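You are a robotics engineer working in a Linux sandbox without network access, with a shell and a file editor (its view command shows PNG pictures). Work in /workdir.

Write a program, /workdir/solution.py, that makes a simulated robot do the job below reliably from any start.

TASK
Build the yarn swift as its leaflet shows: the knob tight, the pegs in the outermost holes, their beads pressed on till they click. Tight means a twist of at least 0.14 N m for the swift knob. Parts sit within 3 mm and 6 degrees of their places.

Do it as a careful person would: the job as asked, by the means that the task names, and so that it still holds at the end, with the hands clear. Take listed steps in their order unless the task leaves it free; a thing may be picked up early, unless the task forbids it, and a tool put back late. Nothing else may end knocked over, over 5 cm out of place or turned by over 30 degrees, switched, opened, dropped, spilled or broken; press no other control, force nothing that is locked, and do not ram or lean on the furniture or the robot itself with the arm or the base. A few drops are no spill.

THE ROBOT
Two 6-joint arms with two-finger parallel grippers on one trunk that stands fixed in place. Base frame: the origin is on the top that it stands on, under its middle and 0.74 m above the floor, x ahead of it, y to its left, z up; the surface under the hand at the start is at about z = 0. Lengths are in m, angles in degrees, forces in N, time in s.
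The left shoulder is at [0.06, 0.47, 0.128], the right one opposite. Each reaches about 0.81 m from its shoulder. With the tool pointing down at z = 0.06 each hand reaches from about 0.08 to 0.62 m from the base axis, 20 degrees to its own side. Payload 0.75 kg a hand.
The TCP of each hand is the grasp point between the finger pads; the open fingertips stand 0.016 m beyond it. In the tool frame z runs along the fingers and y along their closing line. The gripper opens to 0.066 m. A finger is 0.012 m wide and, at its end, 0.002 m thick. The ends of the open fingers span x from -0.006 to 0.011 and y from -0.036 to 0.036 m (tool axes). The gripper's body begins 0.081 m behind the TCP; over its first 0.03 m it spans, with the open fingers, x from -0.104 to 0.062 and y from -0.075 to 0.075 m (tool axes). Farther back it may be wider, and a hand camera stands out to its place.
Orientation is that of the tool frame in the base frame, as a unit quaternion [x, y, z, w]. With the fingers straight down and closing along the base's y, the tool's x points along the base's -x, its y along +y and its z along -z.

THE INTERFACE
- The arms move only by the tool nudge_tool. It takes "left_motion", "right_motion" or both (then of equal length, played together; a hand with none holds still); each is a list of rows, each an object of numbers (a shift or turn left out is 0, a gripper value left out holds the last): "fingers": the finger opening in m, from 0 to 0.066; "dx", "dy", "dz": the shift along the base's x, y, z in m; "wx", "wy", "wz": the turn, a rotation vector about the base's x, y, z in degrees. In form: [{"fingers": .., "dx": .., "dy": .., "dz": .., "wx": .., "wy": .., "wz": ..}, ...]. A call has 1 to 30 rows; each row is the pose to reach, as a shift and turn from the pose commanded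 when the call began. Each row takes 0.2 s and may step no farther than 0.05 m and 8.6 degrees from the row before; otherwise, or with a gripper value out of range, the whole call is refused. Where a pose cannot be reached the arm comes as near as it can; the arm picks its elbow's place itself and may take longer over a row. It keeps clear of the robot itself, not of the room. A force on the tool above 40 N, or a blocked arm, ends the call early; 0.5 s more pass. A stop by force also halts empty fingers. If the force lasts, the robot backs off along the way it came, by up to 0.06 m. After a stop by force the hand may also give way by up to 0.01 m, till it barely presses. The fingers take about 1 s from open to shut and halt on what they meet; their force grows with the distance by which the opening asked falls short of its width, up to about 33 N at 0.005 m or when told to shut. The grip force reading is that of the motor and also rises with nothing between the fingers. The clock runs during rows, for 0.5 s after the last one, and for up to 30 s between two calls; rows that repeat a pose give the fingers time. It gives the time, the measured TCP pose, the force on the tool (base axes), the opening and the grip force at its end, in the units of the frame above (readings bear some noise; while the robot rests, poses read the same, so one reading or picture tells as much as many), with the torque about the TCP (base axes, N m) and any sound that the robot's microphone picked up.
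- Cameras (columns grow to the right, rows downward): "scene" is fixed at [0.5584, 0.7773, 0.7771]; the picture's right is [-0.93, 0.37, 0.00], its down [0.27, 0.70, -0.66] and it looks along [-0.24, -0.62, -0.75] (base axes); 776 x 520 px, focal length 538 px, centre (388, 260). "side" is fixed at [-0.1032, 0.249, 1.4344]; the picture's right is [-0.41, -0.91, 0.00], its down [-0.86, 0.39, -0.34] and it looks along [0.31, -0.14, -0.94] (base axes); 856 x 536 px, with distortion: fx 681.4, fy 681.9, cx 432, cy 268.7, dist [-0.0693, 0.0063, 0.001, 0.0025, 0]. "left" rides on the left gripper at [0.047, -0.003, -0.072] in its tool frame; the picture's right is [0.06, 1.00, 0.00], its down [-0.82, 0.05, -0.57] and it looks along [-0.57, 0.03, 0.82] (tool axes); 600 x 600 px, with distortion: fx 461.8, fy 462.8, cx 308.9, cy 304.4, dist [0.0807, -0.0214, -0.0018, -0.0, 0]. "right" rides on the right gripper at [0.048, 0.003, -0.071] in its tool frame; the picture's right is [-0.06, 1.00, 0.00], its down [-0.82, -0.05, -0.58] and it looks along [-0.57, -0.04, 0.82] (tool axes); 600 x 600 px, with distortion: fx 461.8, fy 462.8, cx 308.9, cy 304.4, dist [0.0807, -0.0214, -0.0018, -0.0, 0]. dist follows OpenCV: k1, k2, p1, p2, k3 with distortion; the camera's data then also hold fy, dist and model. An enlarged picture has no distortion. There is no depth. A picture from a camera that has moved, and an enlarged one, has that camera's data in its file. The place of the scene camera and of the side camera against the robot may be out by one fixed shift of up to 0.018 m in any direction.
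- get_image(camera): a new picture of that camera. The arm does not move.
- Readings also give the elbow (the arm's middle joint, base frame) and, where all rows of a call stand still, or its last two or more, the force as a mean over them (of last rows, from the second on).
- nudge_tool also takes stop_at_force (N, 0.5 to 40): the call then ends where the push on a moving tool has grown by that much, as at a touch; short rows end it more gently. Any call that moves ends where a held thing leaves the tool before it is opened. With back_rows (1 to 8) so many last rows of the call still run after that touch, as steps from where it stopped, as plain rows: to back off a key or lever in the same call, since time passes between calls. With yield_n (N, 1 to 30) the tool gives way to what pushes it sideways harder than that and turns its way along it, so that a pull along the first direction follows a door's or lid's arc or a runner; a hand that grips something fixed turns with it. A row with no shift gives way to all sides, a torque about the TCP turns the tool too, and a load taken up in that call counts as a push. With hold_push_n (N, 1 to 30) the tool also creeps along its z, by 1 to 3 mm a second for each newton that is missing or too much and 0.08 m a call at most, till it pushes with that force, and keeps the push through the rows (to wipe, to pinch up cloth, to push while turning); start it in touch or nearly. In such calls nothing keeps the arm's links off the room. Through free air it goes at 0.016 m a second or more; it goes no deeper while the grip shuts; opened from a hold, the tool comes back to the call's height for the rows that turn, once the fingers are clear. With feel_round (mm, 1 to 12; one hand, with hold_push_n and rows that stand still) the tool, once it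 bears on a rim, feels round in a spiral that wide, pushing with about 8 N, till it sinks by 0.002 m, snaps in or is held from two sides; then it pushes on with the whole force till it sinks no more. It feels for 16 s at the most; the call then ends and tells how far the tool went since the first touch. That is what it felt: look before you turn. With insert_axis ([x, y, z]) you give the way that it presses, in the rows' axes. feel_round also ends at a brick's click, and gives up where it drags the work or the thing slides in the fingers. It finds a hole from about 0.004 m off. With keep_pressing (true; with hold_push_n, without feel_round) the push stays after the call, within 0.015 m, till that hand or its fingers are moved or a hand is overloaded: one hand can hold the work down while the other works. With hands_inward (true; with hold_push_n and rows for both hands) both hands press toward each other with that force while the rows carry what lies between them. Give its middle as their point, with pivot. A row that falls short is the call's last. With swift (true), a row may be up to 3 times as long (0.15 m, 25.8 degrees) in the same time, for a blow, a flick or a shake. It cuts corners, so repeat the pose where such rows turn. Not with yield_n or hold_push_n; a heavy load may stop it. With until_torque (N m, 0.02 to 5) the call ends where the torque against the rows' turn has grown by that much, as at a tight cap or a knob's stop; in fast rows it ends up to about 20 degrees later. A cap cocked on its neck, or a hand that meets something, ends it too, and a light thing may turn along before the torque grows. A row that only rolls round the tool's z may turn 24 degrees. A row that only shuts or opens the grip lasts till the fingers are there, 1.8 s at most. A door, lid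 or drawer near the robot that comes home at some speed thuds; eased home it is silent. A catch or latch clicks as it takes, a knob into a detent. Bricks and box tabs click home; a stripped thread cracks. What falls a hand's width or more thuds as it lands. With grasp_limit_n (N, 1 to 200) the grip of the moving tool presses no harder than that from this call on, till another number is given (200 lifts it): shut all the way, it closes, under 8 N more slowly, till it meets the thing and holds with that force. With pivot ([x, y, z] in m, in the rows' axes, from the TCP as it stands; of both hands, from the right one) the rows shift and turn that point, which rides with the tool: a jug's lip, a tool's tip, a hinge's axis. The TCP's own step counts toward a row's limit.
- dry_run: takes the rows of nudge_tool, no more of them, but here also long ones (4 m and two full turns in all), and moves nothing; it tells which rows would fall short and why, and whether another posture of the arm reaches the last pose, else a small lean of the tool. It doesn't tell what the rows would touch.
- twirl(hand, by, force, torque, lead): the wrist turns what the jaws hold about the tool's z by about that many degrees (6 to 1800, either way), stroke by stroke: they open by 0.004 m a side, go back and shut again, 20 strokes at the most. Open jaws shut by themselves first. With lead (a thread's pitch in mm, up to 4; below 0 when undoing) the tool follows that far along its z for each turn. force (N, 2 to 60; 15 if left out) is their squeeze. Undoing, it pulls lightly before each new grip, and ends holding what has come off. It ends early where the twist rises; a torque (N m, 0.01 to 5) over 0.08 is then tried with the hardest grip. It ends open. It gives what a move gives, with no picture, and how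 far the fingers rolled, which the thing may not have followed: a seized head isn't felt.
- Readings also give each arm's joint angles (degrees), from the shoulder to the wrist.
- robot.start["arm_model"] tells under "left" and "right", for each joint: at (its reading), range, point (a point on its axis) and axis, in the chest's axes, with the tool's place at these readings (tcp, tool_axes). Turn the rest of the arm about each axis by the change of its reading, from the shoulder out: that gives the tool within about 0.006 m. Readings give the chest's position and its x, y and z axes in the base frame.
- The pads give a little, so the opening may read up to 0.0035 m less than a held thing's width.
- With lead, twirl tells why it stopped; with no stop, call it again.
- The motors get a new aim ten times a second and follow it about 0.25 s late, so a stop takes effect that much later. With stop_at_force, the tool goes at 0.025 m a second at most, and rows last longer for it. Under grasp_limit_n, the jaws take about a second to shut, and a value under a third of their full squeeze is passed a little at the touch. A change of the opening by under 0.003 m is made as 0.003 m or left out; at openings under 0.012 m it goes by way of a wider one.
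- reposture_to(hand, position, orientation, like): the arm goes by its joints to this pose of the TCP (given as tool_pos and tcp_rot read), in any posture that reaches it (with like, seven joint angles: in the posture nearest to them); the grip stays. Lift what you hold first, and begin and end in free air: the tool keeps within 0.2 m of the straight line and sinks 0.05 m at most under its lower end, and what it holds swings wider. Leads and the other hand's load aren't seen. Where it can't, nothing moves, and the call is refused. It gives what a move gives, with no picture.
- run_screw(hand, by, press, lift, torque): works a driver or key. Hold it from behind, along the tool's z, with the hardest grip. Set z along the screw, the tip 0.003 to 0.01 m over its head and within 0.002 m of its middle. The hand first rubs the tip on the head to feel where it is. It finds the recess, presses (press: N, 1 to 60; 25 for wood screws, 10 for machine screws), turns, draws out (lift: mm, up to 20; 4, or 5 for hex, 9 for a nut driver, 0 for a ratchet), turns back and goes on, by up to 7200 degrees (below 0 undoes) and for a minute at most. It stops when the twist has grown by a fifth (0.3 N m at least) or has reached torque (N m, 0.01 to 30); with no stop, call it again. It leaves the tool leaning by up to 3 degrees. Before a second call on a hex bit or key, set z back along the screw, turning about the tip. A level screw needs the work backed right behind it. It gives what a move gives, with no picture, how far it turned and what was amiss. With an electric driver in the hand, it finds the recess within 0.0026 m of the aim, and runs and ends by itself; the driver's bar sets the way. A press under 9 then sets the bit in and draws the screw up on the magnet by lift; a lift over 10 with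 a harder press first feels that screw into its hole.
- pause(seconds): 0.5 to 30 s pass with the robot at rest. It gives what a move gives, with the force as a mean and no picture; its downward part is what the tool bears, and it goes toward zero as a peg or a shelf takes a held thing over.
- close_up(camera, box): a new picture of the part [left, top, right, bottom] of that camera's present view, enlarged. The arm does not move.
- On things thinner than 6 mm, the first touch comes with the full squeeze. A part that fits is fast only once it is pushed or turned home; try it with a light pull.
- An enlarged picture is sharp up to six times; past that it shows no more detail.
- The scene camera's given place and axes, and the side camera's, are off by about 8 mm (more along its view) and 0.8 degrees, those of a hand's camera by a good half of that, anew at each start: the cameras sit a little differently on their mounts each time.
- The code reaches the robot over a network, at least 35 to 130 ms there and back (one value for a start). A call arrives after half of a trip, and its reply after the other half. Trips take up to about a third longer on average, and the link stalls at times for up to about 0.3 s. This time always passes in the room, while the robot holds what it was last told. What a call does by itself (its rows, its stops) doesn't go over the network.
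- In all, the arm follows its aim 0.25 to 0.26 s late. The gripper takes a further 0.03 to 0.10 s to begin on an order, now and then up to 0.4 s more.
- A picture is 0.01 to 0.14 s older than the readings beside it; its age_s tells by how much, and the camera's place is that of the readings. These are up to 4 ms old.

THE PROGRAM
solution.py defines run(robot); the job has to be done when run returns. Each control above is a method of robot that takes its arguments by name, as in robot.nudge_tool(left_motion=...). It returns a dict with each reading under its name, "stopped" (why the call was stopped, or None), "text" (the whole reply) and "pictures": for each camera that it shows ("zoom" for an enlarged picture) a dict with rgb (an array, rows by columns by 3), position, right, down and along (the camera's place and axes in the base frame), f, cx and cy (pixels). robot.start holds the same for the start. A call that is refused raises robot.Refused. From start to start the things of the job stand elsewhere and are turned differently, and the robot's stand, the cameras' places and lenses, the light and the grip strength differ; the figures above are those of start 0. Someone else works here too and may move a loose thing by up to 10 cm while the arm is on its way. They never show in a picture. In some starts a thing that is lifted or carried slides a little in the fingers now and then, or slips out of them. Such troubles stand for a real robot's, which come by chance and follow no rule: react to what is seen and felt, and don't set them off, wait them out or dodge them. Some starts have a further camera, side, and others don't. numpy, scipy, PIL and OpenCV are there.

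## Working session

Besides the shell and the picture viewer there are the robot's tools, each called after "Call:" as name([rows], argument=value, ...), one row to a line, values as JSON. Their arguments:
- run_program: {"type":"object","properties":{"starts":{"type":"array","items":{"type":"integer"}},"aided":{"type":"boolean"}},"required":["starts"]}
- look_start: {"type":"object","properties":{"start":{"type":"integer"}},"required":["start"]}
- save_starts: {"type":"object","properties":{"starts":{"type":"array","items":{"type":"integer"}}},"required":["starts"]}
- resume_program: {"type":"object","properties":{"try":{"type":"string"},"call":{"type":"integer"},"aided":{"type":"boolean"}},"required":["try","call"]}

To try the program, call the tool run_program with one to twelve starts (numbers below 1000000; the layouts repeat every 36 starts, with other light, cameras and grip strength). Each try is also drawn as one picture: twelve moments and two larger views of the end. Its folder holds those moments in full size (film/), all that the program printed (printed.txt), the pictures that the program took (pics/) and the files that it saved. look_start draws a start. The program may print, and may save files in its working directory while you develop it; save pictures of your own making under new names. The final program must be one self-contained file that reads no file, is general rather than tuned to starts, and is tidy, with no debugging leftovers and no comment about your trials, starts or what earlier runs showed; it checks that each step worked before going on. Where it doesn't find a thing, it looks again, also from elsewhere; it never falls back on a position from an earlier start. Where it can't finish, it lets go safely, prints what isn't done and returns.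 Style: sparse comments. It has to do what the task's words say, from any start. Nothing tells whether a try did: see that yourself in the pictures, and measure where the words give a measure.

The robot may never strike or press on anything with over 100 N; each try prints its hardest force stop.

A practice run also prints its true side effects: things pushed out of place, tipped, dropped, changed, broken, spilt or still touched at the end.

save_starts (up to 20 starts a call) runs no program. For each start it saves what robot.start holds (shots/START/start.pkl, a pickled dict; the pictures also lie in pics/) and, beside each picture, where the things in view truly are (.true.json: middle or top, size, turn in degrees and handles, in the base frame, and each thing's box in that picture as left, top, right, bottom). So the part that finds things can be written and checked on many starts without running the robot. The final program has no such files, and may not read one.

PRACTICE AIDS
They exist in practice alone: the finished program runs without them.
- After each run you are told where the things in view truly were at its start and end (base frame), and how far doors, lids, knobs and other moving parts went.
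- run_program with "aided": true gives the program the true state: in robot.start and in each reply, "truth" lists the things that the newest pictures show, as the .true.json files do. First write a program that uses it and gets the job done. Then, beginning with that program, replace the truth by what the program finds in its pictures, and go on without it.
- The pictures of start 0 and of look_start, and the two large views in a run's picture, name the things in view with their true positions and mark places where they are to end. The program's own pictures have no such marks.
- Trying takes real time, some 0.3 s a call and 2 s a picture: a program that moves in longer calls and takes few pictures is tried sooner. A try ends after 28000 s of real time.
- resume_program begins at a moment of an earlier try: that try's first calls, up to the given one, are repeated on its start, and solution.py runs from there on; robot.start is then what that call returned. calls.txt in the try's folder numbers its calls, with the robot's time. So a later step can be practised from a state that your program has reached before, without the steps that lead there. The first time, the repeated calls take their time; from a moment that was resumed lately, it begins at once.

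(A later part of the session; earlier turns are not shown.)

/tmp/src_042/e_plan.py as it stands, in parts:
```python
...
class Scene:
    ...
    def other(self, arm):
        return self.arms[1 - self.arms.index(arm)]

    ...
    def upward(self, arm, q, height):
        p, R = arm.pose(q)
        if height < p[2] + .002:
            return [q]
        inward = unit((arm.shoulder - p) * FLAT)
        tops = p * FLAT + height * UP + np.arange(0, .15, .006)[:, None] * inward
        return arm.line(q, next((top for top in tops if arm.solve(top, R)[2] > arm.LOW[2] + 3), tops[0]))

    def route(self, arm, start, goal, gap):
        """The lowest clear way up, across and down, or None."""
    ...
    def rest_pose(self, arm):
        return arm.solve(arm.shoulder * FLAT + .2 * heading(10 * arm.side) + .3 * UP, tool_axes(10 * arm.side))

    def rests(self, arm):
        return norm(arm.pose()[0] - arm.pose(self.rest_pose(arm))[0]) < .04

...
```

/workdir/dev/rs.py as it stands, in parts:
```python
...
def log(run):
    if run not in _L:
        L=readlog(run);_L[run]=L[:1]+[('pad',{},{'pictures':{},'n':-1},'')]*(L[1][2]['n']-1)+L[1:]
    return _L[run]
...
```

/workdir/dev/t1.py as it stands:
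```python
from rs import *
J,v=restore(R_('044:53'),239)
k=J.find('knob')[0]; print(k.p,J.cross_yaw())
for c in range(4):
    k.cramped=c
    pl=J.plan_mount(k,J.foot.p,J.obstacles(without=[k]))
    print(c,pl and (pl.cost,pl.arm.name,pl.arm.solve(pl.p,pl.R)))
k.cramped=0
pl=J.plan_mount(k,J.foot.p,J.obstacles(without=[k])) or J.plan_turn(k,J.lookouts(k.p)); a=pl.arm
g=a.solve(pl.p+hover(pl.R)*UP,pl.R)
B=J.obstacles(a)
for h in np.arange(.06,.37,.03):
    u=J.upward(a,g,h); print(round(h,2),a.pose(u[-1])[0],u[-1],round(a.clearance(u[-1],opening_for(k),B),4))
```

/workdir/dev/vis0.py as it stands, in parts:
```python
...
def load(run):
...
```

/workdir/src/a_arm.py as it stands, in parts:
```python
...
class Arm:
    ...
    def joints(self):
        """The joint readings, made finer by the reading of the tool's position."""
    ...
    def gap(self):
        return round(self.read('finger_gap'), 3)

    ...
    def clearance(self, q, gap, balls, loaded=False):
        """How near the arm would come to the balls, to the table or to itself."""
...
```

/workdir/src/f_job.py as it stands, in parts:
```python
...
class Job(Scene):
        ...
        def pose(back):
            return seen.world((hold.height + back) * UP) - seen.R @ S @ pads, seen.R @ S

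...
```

```bash
cd /workdir/dev && cat >> t1.py <<'E'
print('start',a.joints(),a.pose()[0],a.gap(), 'other',J.other(a).pose()[0])
for name,s in (('now',a.joints()),('rest',J.rest_pose(a))):
  for h in (.07,.13,.19,.25,.31):
    up,dn=J.upward(a,s,h),J.upward(a,g,h)
    ac=np.linspace(up[-1],dn[-1],12)
    print(name,h,[int(1000*min(a.clearance(q,gg,B) for gg in (.038,.055))) for q in ac],[int(1000*a.clearance(q,.055,B)) for q in dn[::3]])
print(J.route(a,a.joints(),J.rest_pose(a),.055) is not None,J.route(a,J.rest_pose(a),g,.055) is not None)
print(J.rests(J.other(a)), J.route(J.other(a),J.other(a).joints(),J.rest_pose(J.other(a)),.04) is not None)
E
python3 t1.py | tail -14; python3 - <<'E'
import pickle
L=pickle.load(open('/workdir/runs/044_start53/log.pkl','rb'))
for l in L[238:250]: print(l[2]['n'],l[0],l[2]['stack'][1:8],l[2].get('left_tool_pos'),l[2].get('right_tool_pos'))
E
```

```text
0.36 [-0.0205  0.1218  0.36  ] [-102.0361    6.4752   55.9384   -1.2954  118.9922   30.9422] 0.0032
start [ -9.1622 -28.5681 103.2637  -1.6631 106.4353  -1.7   ] [0.2541 0.4355 0.3003] 0.042 other [0.2217 0.0833 0.1606]
now 0.07 [146, 143, 102, 61, 21, -5, -5, -5, -5, 2, -23, 24] [24]
now 0.13 [146, 144, 105, 67, 26, 0, -5, -16, -5, -5, -18, 28] [24, 26, 28]
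now 0.19 [146, 146, 109, 74, 42, 24, -5, -21, 4, 15, -11, 22] [24, 26, 28, 25]
now 0.25 [146, 148, 114, 83, 50, 32, -2, -17, 12, 26, -5, 16] [24, 26, 28, 25, 20, 16]
now 0.31 [142, 142, 123, 88, 58, 42, 11, 9, 17, 30, 0, 9] [24, 26, 28, 24, 20, 16, 12, 9]
rest 0.07 [146, 143, 102, 60, 21, -5, -5, -5, -5, 2, -23, 24] [24]
rest 0.13 [146, 144, 105, 66, 26, 0, -6, -16, -5, -5, -18, 28] [24, 26, 28]
rest 0.19 [146, 146, 109, 73, 42, 23, -5, -22, 3, 15, -11, 22] [24, 26, 28, 25]
rest 0.25 [146, 147, 113, 82, 49, 31, -4, -18, 11, 26, -5, 16] [24, 26, 28, 25, 20, 16]
rest 0.31 [142, 142, 123, 87, 56, 41, 10, 9, 16, 30, 0, 9] [24, 26, 28, 24, 20, 16, 12, 9]
True False
False True
238 nudge_tool ['play', 'run', 'follow', 'move', 'rise', 'release', 'leave'] [0.2509, 0.4335, 0.2994] [0.2151, 0.0947, 0.1579]
239 get_image ['look', 'leave', 'stack', 'attempt', 'work', 'run', 'run'] None None
240 nudge_tool ['play', 'run', 'follow', 'drive', 'park', 'travel', 'grab'] [0.2507, 0.4335, 0.2992] [0.2625, -0.4358, 0.3007]
241 nudge_tool ['play', 'run', 'push', 'relax', 'lift_hands', 'recover', 'attempt'] [0.2505, 0.4337, 0.2992] [0.2611, -0.4361, 0.2996]
242 nudge_tool ['play', 'grip', 'lift_hands', 'recover', 'attempt', 'work', 'run'] [0.2505, 0.4337, 0.2992] [0.2612, -0.436, 0.2997]
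243 nudge_tool ['play', 'run', 'follow', 'move', 'rise', 'lift_hands', 'recover'] [0.2505, 0.4337, 0.2992] [0.2612, -0.436, 0.2997]
244 nudge_tool ['play', 'run', 'push', 'relax', 'lift_hands', 'recover', 'attempt'] [0.2504, 0.4338, 0.2992] [0.2612, -0.436, 0.2998]
245 nudge_tool ['play', 'grip', 'lift_hands', 'recover', 'attempt', 'work', 'run'] [0.2502, 0.4342, 0.2992] [0.2613, -0.4359, 0.2999]
246 nudge_tool ['play', 'run', 'follow', 'move', 'rise', 'lift_hands', 'recover'] [0.2502, 0.4342, 0.2993] [0.2613, -0.4359, 0.3]
247 nudge_tool ['play', 'run', 'follow', 'drive', 'travel', 'look_at', 'find_swift'] [0.1896, 0.1701, 0.2851] [0.2615, -0.436, 0.3002]
248 get_image ['look', 'look_at', 'find_swift', 'recover', 'attempt', 'work', 'run'] None None
249 nudge_tool ['play', 'run', 'push', 'relax', 'lift_hands', 'recover', 'attempt'] [0.1897, 0.1687, 0.2862] [0.2617, -0.4357, 0.3009]
```

```bash
cd /workdir && f() { awk -v a=$2 -v b=$3 '$1>=a && $1<=b' runs/044_start$1/trace.txt | grep -v "^[0-9]* [0-9]*s \(track\|lifted\|peg \)" | sed 's/ F\[[^]]*\]//; s/ x=.*//' | cut -c1-165; }; f 47 478 535;  echo; f 47 575 660 | grep -v "peck"; echo; f 56 510 530; f 56 605 625
```

```text
480 724s confirm bead [319.9,-220.8,-0.0] err[-1.1,-3.8,0.0] tilt0/0.0 score=0.76 both=[0.8]
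485 730s over bead [319.9,-220.8,-0.0] r g48.3 cost0.5 pitch0 miss=[-0.9,-0.5,-1.3]
487 731s load bead [319.3,-220.9,0.9] err[-0.7,-3.9,0.9] tilt0/0.0 r g24.1 off[1.4,-0.7,18.1] met=0.76 moved=[0.3,0.5,-0.9]
490 736s load bead [254.1,-434.7,284.4] err[-3.1,-3.5,0.4] tilt1/1.0 r g24.1 off[1.7,-0.2,17.2] met=0.93 moved=[0.6,0.7,0.5]
506 754s load bead [289.1,-142.5,202.0] err[-0.9,-3.8,1.0] tilt4/1.5 r g24.1 off[2.2,0.5,17.7] met=0.82 moved=[-0.8,-0.5,-1.8]
506 754s FAILED the bead would not go on tb=
517 766s load bead [256.0,-435.4,283.5] err[-3.2,-3.3,0.5] tilt3/0.7 r g24.1 off[1.5,0.1,15.8] met=0.88 moved=[0.2,0.3,0.3]
519 768s load bead [255.9,-436.6,282.6] err[-3.2,-3.5,0.6] tilt3/0.7 r g24.1 off[1.7,0.4,16.1] met=0.90 moved=[-0.3,-0.3,0.2]
523 779s load bead [271.2,12.5,291.8] err[1.1,-3.8,-0.2] tilt73/70.1 r g24.1 off[1.4,0.1,16.4] met=0.80 moved=[0.7,-0.2,0.5]
524 779s bore bead [269.2,12.5,291.9] score=0.56 way=[-0.0,1.0,-0.2]
524 779s load bead [271.1,12.9,293.1] err[1.1,-3.8,-0.2] tilt73/76.6 r g24.1 off[0.8,-0.0,16.8] unsure=False lean=6.87

576 845s load bead [253.9,436.1,283.4] err[2.8,-3.0,0.4] tilt1/0.9 l g24.1 off[1.3,-0.3,18.2] met=0.81 moved=[0.6,0.1,-0.1]
592 864s load bead [284.9,159.2,200.8] err[2.2,-2.7,0.8] tilt3/1.4 l g24.1 off[1.8,-0.3,18.1] met=0.88 moved=[-0.9,-0.4,-1.9]
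592 864s FAILED the bead would not go on tb=
603 875s load bead [254.2,434.9,284.3] err[3.1,-2.2,0.3] tilt3/0.3 l g24.1 off[0.9,-0.6,16.2] met=0.85 moved=[0.5,0.2,-0.1]
605 877s load bead [255.7,435.5,283.8] err[3.6,-2.5,0.8] tilt3/0.5 l g24.1 off[1.4,-0.4,16.1] met=0.85 moved=[-0.0,0.4,0.5]
609 888s load bead [270.1,-10.3,297.8] err[0.0,-2.0,-0.1] tilt76/70.4 l g23.8 off[1.4,-0.1,16.5] met=0.83 moved=[-0.6,-0.1,-1.3]
610 888s bore bead [270.1,-10.3,297.8] score=1.02 way=[-0.0,-1.0,-0.2]
610 888s load bead [269.6,-10.8,299.8] err[0.0,-2.0,-0.1] tilt76/80.1 l g23.8 off[-1.2,-0.6,15.1] unsure=False lean=10.25
628 916s load bead [284.4,160.3,208.3] err[1.3,-2.8,0.3] tilt21/0.3 l g22.0 off[-1.2,-0.6,15.1] met=0.81 moved=[1.8,-0.1,-5.5]
628 916s FAILED the bead would not go on tb=
639 929s load bead [257.8,433.9,290.2] err[2.9,-2.3,1.0] tilt19/10.0 l g21.7 off[0.6,-0.7,9.6] met=0.76 moved=[-0.6,-0.5,-0.8]
649 943s load bead [255.5,434.1,291.9] err[3.5,-2.1,0.7] tilt19/10.4 l g21.7 off[0.0,-1.2,8.8] met=0.77 moved=[0.4,0.4,0.1]
653 953s load bead [269.9,-13.0,298.0] err[0.3,-2.2,0.1] tilt76/79.5 l g21.7 off[0.4,-0.8,8.9] met=0.71 moved=[-1.8,0.2,1.0]
654 953s bore bead [271.9,-13.0,297.8] score=0.51 way=[0.1,-1.0,-0.2]
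654 953s load bead [272.4,-12.8,297.9] err[0.3,-2.2,0.1] tilt76/79.3 l g21.7 off[-1.3,2.0,9.7] unsure=False lean=14.08

511 783s load bead [253.8,-437.4,283.5] err[-2.3,0.7,0.5] tilt2/1.0 r g24.1 off[2.4,0.0,18.0] met=0.90 moved=[-0.0,-0.2,0.0]
527 802s load bead [242.8,-168.9,199.3] err[-2.9,-0.2,0.3] tilt3/1.9 r g23.8 off[2.4,-0.2,18.0] met=0.86 moved=[-0.3,0.7,-2.0]
527 802s FAILED the bead would not go on tb=
619 937s load bead [248.6,-170.8,202.4] err[-2.9,-0.7,0.4] tilt14/2.2 r g21.4 off[0.2,1.0,14.9] met=0.85 moved=[0.1,-0.4,-4.7]
619 937s FAILED the bead would not go on tb=
```

```bash
cd /workdir && f() { awk -v a=$2 -v b=$3 '$1>=a && $1<=b' runs/044_start$1/trace.txt | grep -v "^[0-9]* [0-9]*s \(lifted\|peg \)" | sed 's/ x=.*//' | cut -c1-${4:-175}; }; f 48 125 175;  echo; f 48 455 720 | grep -v " track\| aim\| in \| down"; echo; f 51 655 690; echo; f 54 535 580
```

```text
125 197s load column [245.1,33.7,32.2] err[-2.4,2.7,0.2] tilt1/0.9 l g37.2 F[-0.6,-0.8,3.3] off[-0.6,-0.4,15.9] met=0.74 moved=[0.5,-0.7,-0.5]
125 197s track foot [244.7,33.9,0.0] err[-2.3,2.9,0.0] tilt0/0.0 met=0.83
125 197s down column [245.1,33.7,32.2] miss=[0.4,-0.1,-2.8]
129 202s track foot [244.7,34.2,0.0] err[-2.3,3.2,0.0] tilt0/0.0 met=0.83
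129 202s seated column [245.0,34.5,22.9] err[-3.0,3.5,0.9] tilt0/0.0 met=0.85 d=[0.3,0.3,0.9]
132 208s confirm ring [178.8,-220.1,0.0] err[0.8,2.9,-0.5] tilt0/0.0 score=0.92 both=[0.9]
134 211s over ring [178.8,-220.1,0.0] r g61.5 F[-3.1,-3.1,1.6] cost0.8 pitch0 miss=[-0.6,-0.3,-0.3]
135 213s FAILED the ring was not gripped tb=
144 224s track foot [244.7,33.6,0.0] err[-2.3,2.6,0.0] tilt0/0.0 met=0.82
147 230s confirm ring [178.7,-220.3,0.0] err[-47.3,30.7,-0.5] tilt0/0.0 score=0.00 both=[0.0]
149 233s found ring [226.3,-248.3,0.0] err[0.3,2.7,-0.5] tilt0/0.0 scores=[82.9]
151 237s confirm ring [228.0,-247.9,0.0] err[2.0,3.1,-0.5] tilt0/0.0 score=0.91 both=[0.9]
153 240s over ring [228.0,-247.9,0.0] r g62.0 F[-2.1,-2.6,1.6] cost3.1 pitch0 miss=[0.3,0.3,0.1]
155 241s load ring [228.5,-247.6,0.5] err[1.5,3.4,0.0] tilt0/0.0 r g38.4 F[-1.8,-3.2,2.5] off[1.6,-0.3,17.1] met=0.83 moved=[-0.0,-0.6,-0.5]
158 246s load ring [243.1,34.5,139.6] err[-2.8,2.6,1.1] tilt1/0.5 r g38.4 F[-4.7,-15.4,-4.7] off[1.6,-0.9,16.6] met=0.81 moved=[-0.8,0.1,0.3]
158 246s track foot [245.2,34.7,0.0] err[-1.8,3.7,0.0] tilt0/0.0 met=0.87
163 252s aim ring [243.1,34.5,139.6] r g38.4 F[2.6,8.1,-0.7] miss=[-0.0,-0.4,0.1] X=[245.2,34.7,117.7]
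165 255s in ring [243.1,34.5,139.6] r g38.4 F[1.6,1.8,5.6] miss=[-0.3,0.1,-3.1]
166 256s lower ring [243.1,34.5,139.6] r g38.4 F[7.0,19.4,1.5] miss=[-0.0,-0.7,21.8]
167 257s lower ring [243.1,34.5,139.6] r g38.4 F[5.6,13.4,5.2] miss=[0.0,-0.0,0.3]
168 257s load ring [245.4,34.6,72.5] err[-2.6,2.6,0.0] tilt0/0.2 r g38.4 F[5.6,13.4,5.2] off[0.8,-0.8,16.9] met=0.84 moved=[-0.0,-0.2,-0.2]
168 257s track foot [245.6,34.6,0.0] err[-1.4,3.6,0.0] tilt0/0.0 met=0.73
168 257s down ring [245.4,34.6,72.5] miss=[-0.1,-0.2,0.5]
172 261s track foot [245.0,34.2,0.0] err[-2.0,3.2,0.0] tilt0/0.0 met=0.79
172 261s seated ring [244.8,33.8,73.2] err[-2.2,2.8,0.7] tilt0/0.0 met=0.88 d=[-0.2,-0.3,1.2]
175 268s confirm teal arm [494.1,278.5,0.0] err[-3.9,4.5,0.0] tilt0/0.0 score=0.88 both=[0.9]

471 961s found peg [458.2,-526.9,8.0] err[84.6,-279.2,-46.0] tilt0/90.0 scores=[48.5,3.0,-5.9,2.0,0.8,4.0,-5.3,3.7,-2.9,-0.3,8.9,4.8,7.6,-7.8,-8.0,-7.9,-7.9,-7.5,-8.0,-2.2,-3.
474 998s confirm peg [458.5,-529.1,8.0] err[85.0,-283.3,-46.0] tilt0/90.0 score=0.02 both=[0.0,-0.0]
480 1011s found peg [462.7,-185.6,8.0] err[86.7,10.8,-46.0] tilt0/90.0 scores=[32.8,3.8,2.7,2.1,0.7,3.3,-0.8,4.1,9.9,9.7,5.6,5.5,0.8,-1.9,-2.4]
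490 1032s found peg [368.2,-101.3,9.0] err[-0.8,3.7,-0.5] tilt0/0.0 scores=[32.1,7.8,9.0,11.7,3.5,7.7,7.1,14.2,17.8,20.4,8.5,4.0,9.1,6.8,10.7,8.0,10.7,16.2,4.6,5.9,15.0,6.9,12
501 1071s found peg [368.2,-100.8,9.0] err[-0.8,4.2,-0.5] tilt0/0.0 scores=[35.7,2.4,3.7,1.4,2.5,3.2,2.1,1.8,4.4,4.6,-6.4,1.6,-3.2,24.8,8.2,7.9,12.2,9.3,5.9,26.1,13.9,5.1,7.2,
521 1156s found peg [524.3,-526.9,8.0] err[150.7,-278.4,-46.0] tilt0/90.0 scores=[44.4,6.2,-2.1,-5.4,-5.9,2.6,3.3,8.0,10.2,7.7,4.2,8.7,9.4,-7.8,-7.7,-7.9,-7.9,-8.0,-7.6,11.0,1
524 1193s confirm peg [526.9,-529.8,8.0] err[153.3,-281.2,-46.0] tilt0/90.0 score=0.03 both=[0.0,-0.0]
530 1205s found scores=[]
540 1218s found peg [367.2,-102.2,9.0] err[-1.8,2.8,-0.5] tilt0/0.0 scores=[28.8,8.2,3.9,8.1,6.2,7.9,7.3,16.1,-2.1,11.2,3.0,8.5,19.0,15.6,7.6,7.6,14.1,9.8,11.7,-0.1,12.6,17.2,
551 1257s found peg [367.6,-101.4,9.0] err[-1.4,3.6,-0.5] tilt0/0.0 scores=[35.0,2.8,4.6,4.0,4.6,4.6,3.5,0.8,2.0,4.5,5.5,-3.5,-5.4,20.9,7.0,6.7,14.6,6.7,13.2,10.3,28.4,9.7,18.
571 1342s found peg [588.2,-526.5,8.0] err[214.7,-279.1,-46.0] tilt0/90.0 scores=[36.7,3.0,2.3,3.0,-3.6,5.7,-5.3,17.1,14.8,10.6,23.6,7.1,10.1,4.7,7.2,6.8,6.0,6.7,7.5,-7.8,-8.0
593 1434s found peg [393.0,-221.9,9.0] err[-9.0,-21.9,-0.5] tilt0/0.0 scores=[27.6,2.7,0.1,-2.6,-2.5,-2.3,3.1,-2.6,-7.1,-6.2,5.3,3.1,-1.3,-8.0,-8.0,-7.9,-7.1,-6.5,-2.2,0.1,-3.
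611 1511s found peg [272.6,-431.1,141.9] err[-156.3,-216.3,59.3] tilt0/130.0 scores=[33.7,11.7,-1.3,7.9,4.6,6.2,2.6,27.8,19.7,24.8,14.3,12.2,16.3,32.4,25.9,28.0,24.4,18.0,26.9
611 1511s FAILED the peg was not found tb=
626 1560s found scores=[]
636 1573s found peg [367.3,-102.0,9.0] err[-1.7,3.0,-0.5] tilt0/0.0 scores=[31.2,8.0,6.7,8.4,3.0,10.5,5.4,10.8,7.3,17.6,5.1,6.6,11.0,11.6,23.5,11.1,21.5,21.6,17.0,16.3,10.0,16
647 1608s found peg [367.7,-101.2,9.0] err[-1.3,3.8,-0.5] tilt0/0.0 scores=[34.1,3.8,4.8,2.1,3.8,6.9,3.0,6.4,2.9,2.5,8.0,1.6,-0.5,23.6,10.2,15.3,15.1,5.5,7.2,21.1,19.2,15.7,16
667 1693s found peg [500.4,-526.7,8.0] err[126.9,-279.0,-46.0] tilt0/90.0 scores=[43.8,8.7,9.0,4.8,1.2,4.2,5.0,4.5,11.1,9.3,10.4,7.0,9.1,-7.9,-8.0,-8.0,-7.9,-7.8,-8.0,-3.7,-5.
670 1730s confirm peg [385.9,-147.3,9.0] err[-0.1,5.7,-0.5] tilt0/0.0 score=0.55 both=[0.6]
673 1734s over peg [385.9,-147.3,9.0] r g35.7 F[-3.9,-3.4,1.0] cost0.7 pitch0 miss=[-0.1,-0.2,0.8]
675 1735s load peg [386.5,-147.6,10.3] err[0.7,5.5,0.8] tilt0/0.3 r g12.3 F[-3.7,-3.7,2.2] off[1.4,0.0,44.4] met=0.70 moved=[0.2,-0.8,-1.3]
678 1742s load peg [254.5,-434.7,259.2] err[1.3,3.9,1.7] tilt1/0.6 r g12.3 F[5.4,0.8,5.1] off[1.7,-0.6,43.1] met=0.75 moved=[-0.9,0.3,0.1]
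694 1762s load peg [243.3,-118.7,119.0] err[-0.9,2.9,0.4] tilt2/2.1 r g12.3 F[0.4,1.4,3.6] off[1.0,-0.4,43.2] met=0.78 moved=[0.5,-0.5,0.2]
701 1770s lower peg [243.3,-118.7,119.0] r g12.3 F[4.1,4.6,7.8] miss=[-0.3,-0.4,1.0]
702 1770s load peg [247.4,-119.3,80.7] err[-0.8,3.0,0.2] tilt2/2.2 r g12.3 F[4.1,4.6,7.8] off[1.4,-1.0,43.4] met=0.75 moved=[-0.2,0.1,-0.4]
706 1774s seated peg [246.9,-119.4,80.9] err[-1.1,2.9,0.4] tilt2/2.2 met=0.81 d=[-0.7,-0.6,1.7]
713 1788s confirm peg [402.5,-194.6,9.0] err[0.5,6.4,-0.5] tilt0/0.0 score=0.41 both=[0.4]
718 1794s over peg [402.5,-194.6,9.0] r g36.4 F[-2.1,-1.7,-1.3] cost0.7 pitch0 miss=[-0.1,-0.9,0.1]
720 1795s load peg [404.3,-196.0,10.5] err[1.4,4.7,1.0] tilt1/0.9 r g12.3 F[6.8,5.6,0.0] off[2.1,1.1,43.4] met=0.64 moved=[0.7,-1.9,-1.5]

655 975s confirm bead [240.5,-301.0,0.0] err[-1.5,-0.0,0.0] tilt0/0.0 score=0.79 both=[0.8]
657 978s over bead [240.5,-301.0,0.0] r g47.7 F[-0.9,-2.2,2.6] cost0.2 pitch0 miss=[0.1,0.3,-0.7]
659 979s load bead [240.7,-301.7,0.3] err[-2.3,0.3,0.3] tilt0/0.0 r g24.3 F[-0.8,-1.9,2.8] off[2.2,-0.1,18.3] met=0.81 moved=[0.3,-0.6,-0.3]
662 984s load bead [253.3,-435.0,282.6] err[-2.8,0.9,0.6] tilt0/0.5 r g24.3 F[-0.1,-0.5,-5.4] off[2.5,-0.8,18.0] met=0.80 moved=[-0.2,0.2,-0.0]
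664 987s track foot [222.4,34.9,0.0] err[0.4,0.9,0.0] tilt0/0.0 yaw0.3 tilt0.2 (1,0) met=0.95
666 991s track foot [222.3,35.0,0.0] err[0.3,1.0,0.0] tilt0/0.0 yaw0.3 tilt0.1 (1,0) met=0.84
671 1002s track foot [222.5,34.8,0.0] err[0.5,0.8,0.0] tilt0/0.0 yaw-82.6 tilt0.5 (-82,0) met=0.27
674 1010s FAILED the cross was not gripped tb=
684 1019s track foot [222.5,35.2,0.0] err[0.5,1.2,0.0] tilt0/0.0 yaw-153.6 tilt0.8 (-154,0) met=0.83
685 1019s load bead [253.6,-435.9,282.9] err[-3.4,1.1,0.9] tilt0/0.3 r g24.3 F[2.8,1.9,1.1] off[2.3,-0.6,17.9] met=0.82 moved=[-0.4,0.0,0.0]
688 1027s load bead [279.8,-401.0,27.9] err[-2.2,0.0,0.9] tilt0/0.2 r g24.3 F[1.4,-0.5,3.3] off[1.9,-0.6,18.0] met=0.84 moved=[-0.1,-0.1,0.5]
690 1029s put bead [279.8,-399.1,0.1] r g24.3 F[-6.8,-1.8,10.9] tilt=0 cost=0.17 miss=[-0.2,1.0,0.1] pitch=0.22

535 821s peck miss=[1.0,-0.2,-4.3]
536 822s peck miss=[1.2,-0.2,-6.9]
536 822s in bead [230.3,-153.7,199.6] r g24.5 F[-1.7,-3.3,2.7] miss=[1.2,-0.2,-6.9]
537 822s load bead [227.7,-156.1,166.7] err[-3.1,1.1,1.7] tilt15/1.7 r g24.5 F[-1.7,-3.3,2.7] off[4.1,1.1,17.0] met=0.59 moved=[0.9,0.0,-1.1]
537 822s down bead [227.7,-156.1,166.7] miss=[-1.1,-0.6,2.1]
541 826s track foot [225.4,-3.9,0.0] err[-2.6,3.1,0.0] tilt0/0.0 yaw0.6 tilt1.5 (0,1) met=0.83
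541 826s seated bead [229.0,-155.5,165.5] err[-2.1,2.1,-0.5] tilt14/1.9 met=0.66 d=[2.4,1.6,3.6]
545 831s press bead [230.0,-154.1,162.0] r g7.0 F[-2.8,-4.5,9.0] miss=[1.4,2.6,2.4] heard= Fh=[-1.7, 4.4, 11.0]
546 832s press bead [230.0,-154.1,162.0] r g7.0 F[-2.5,-6.3,16.1] miss=[2.6,3.7,-0.0] heard= Fh=[-2.1, 5.6, 12.0]
547 833s press bead [230.0,-154.1,162.0] r g7.0 F[-4.3,-8.0,20.5] miss=[3.3,5.1,-1.7] heard= Fh=[-1.8, 6.2, 11.9]
548 834s press bead [230.0,-154.1,162.0] r g7.0 F[-4.1,-10.0,26.2] miss=[5.1,7.0,-3.3] heard= Fh=[-2.1, 6.2, 13.0]
549 835s press bead [230.0,-154.1,162.0] r g7.2 F[-3.0,-11.2,32.0] miss=[6.9,7.5,-4.9] heard= Fh=[-1.1, 4.9, 13.2]
550 837s press bead [230.0,-154.1,162.0] r g7.4 F[-5.8,-12.9,37.4] miss=[8.9,8.7,-6.2] heard= Fh=[-1.9, 4.9, 13.8]
551 ['run', 'push', 'press', 'click']  stopped in row 3 (right hand): the force on the tool passed its limit at 41 N (the readings are from
551 838s FAILED the right arm was stopped: stopped in row 3 (right hand): the force on the tool passed its limit at 41 N (the readings are from after the stop); the c tb=
564 856s track foot [225.3,-3.7,0.0] err[-1.7,3.3,0.0] tilt0/0.0 yaw-0.4 tilt0.1 (-1,0) met=0.87
566 858s track foot [225.3,-3.8,0.0] err[-1.7,3.2,0.0] tilt0/0.0 yaw-0.5 tilt0.2 (-1,0) met=0.87
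568 862s track foot [225.1,-4.0,0.0] err[-1.9,3.0,0.0] tilt0/0.0 yaw-0.5 tilt0.6 (-1,0) met=0.86
573 873s track foot [225.4,-3.8,0.0] err[-1.6,3.2,0.0] tilt0/0.0 yaw81.0 tilt0.2 (82,0) met=0.78
```

```bash
cd /workdir && f() { awk -v a=$2 -v b=$3 '$1>=a && $1<=b' runs/044_start$1/trace.txt | grep -v "^[0-9]* [0-9]*s \(lifted\|peg \)" | sed 's/ x=.*//' | cut -c1-${4:-175}; }; f 48 318 470 | grep -v "stroke\|tight\| knob \| track" | tail -22 | cut -c1-150; echo; f 54 500 534 | grep -v peck; f 54 574 600; cd dev; python3 rs.py s450 044:48 $(grep -m2 "confirm peg" ../runs/044_start48/trace.txt | cut -d' ' -f1) 044:51 666 671
```

```text
323 506s confirm peg [371.9,-98.7,9.0] err[2.9,6.3,-0.5] tilt0/0.0 score=0.27 both=[0.3]
325 509s found peg [331.6,-92.8,8.0] err[4.0,28.3,-46.0] tilt0/90.0 scores=[20.0]
327 515s found peg [474.4,-216.1,8.0] err[72.2,28.4,-46.0] tilt0/90.0 scores=[25.2]
329 527s found peg [524.3,-342.6,8.0] err[72.6,-66.5,-46.0] tilt0/90.0 scores=[33.9]
339 549s found peg [367.5,-101.5,9.0] err[-1.5,3.5,-0.5] tilt0/0.0 scores=[35.3]
351 582s found peg [367.6,-101.5,9.0] err[-1.4,3.5,-0.5] tilt0/0.0 scores=[37.9]
371 653s found peg [478.5,-526.0,8.0] err[105.0,-278.9,-46.0] tilt0/90.0 scores=[47.6]
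374 677s confirm peg [481.4,-519.3,8.0] err[107.9,-272.4,-46.0] tilt0/90.0 score=0.06 both=[0.1,-0.0]
376 679s found scores=[]
378 683s found peg [461.7,-184.9,8.0] err[84.3,11.7,-46.0] tilt0/90.0 scores=[32.5]
380 690s found peg [461.7,-184.9,8.0] err[84.3,11.7,-46.0] tilt0/90.0 scores=[32.5]
390 703s found peg [367.6,-101.7,9.0] err[-1.4,3.3,-0.5] tilt0/0.0 scores=[34.9]
401 724s found peg [367.9,-101.3,9.0] err[-1.1,3.7,-0.5] tilt0/0.0 scores=[36.1]
421 792s found peg [536.4,-527.4,8.0] err[162.9,-279.0,-46.0] tilt0/90.0 scores=[44.3]
424 818s confirm peg [537.0,-530.5,8.0] err[163.5,-282.9,-46.0] tilt0/90.0 score=0.01 both=[0.0,-0.0]
430 830s found scores=[]
440 842s found peg [367.1,-101.7,9.0] err[-1.9,3.3,-0.5] tilt0/0.0 scores=[35.0,12.6,7.1,20.9,4.2,6.0,10.9,14.5,10.0,2.3,8.4,6.1,18.5,15.6,14.3,11.3,1
451 876s found peg [367.5,-101.3,9.0] err[-1.5,3.7,-0.5] tilt0/0.0 scores=[36.1,2.8,2.1,2.3,2.8,3.7,2.3,-0.2,2.4,-4.3,-0.0,3.0,5.3,19.4,6.1,12.1,8.0,3

505 786s confirm bead [220.1,-219.6,-0.0] err[-1.9,2.4,0.0] tilt0/0.0 score=0.95 both=[1.0]
507 789s over bead [220.1,-219.6,-0.0] r g48.4 F[0.2,-2.3,3.7] cost2.4 pitch10 miss=[0.7,-0.2,-0.4]
509 790s load bead [219.0,-219.1,0.5] err[-2.0,1.9,0.5] tilt0/0.0 r g24.7 F[-2.2,-3.9,1.9] off[4.2,-0.1,17.8] met=0.65 moved=[0.4,1.1,-0.5]
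512 795s load bead [250.9,-435.3,281.2] err[-0.2,3.1,0.0] tilt9/9.4 r g24.7 F[-1.2,0.7,-4.6] off[4.6,1.0,17.3] met=0.57 moved=[0.1,-0.2,0.3]
514 798s track foot [225.3,-3.2,0.0] err[-2.7,3.8,0.0] tilt0/0.0 yaw0.0 tilt0.5 (0,0) met=0.84
516 801s track foot [225.9,-3.2,0.0] err[-2.1,3.8,0.0] tilt0/0.0 yaw-0.1 tilt0.9 (0,0) met=0.79
526 811s track foot [225.9,-3.5,0.0] err[-2.1,3.5,0.0] tilt0/0.0 yaw0.5 tilt1.7 (0,0) met=0.69
528 814s load bead [230.3,-153.7,199.6] err[-2.2,2.4,0.6] tilt2/2.2 r g24.7 F[-2.4,-5.9,-2.1] off[4.7,0.8,17.5] met=0.60 moved=[-0.6,0.3,-0.6]
528 814s track foot [225.4,-3.7,0.0] err[-2.6,3.3,0.0] tilt0/0.0 yaw0.6 tilt0.7 (0,0) met=0.85
530 816s aim bead [230.3,-153.7,199.6] r g24.7 F[1.0,2.6,2.1] miss=[0.4,0.0,5.6] X=[227.1,-155.1,172.7]
583 886s track foot [224.7,-3.8,0.0] err[-2.3,3.2,0.0] tilt0/0.0 yaw179.9 tilt1.9 (179,0) met=0.68
585 890s track foot [225.3,-4.0,0.0] err[-1.7,3.0,0.0] tilt0/0.0 yaw179.9 tilt1.6 (179,0) met=0.85
588 894s press bead [223.0,146.2,162.2] l g8.5 F[-2.8,5.7,6.8] miss=[0.3,0.6,-1.3] heard= Fh=[-1.8, -4.8, 9.6]
589 ['run', 'push', 'press', 'click'] snap 
589 895s press bead [223.0,146.2,162.2] l g8.5 F[-4.0,5.8,12.2] miss=[3.0,-0.7,-4.9] heard=snap Fh=[-3.0, -5.8, 10.2]
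593 898s track foot [225.2,-4.0,0.0] err[-1.8,3.0,0.0] tilt0/0.0 yaw-179.6 tilt1.2 (180,0) met=0.87
593 898s seated bead [224.4,148.7,164.9] err[-3.5,4.0,0.9] tilt1/1.5 met=1.00 d=[0.2,0.1,1.7]
599 910s confirm bead [295.6,-280.2,0.0] err[-1.4,2.8,0.0] tilt0/0.0 score=1.00 both=[1.0]
```

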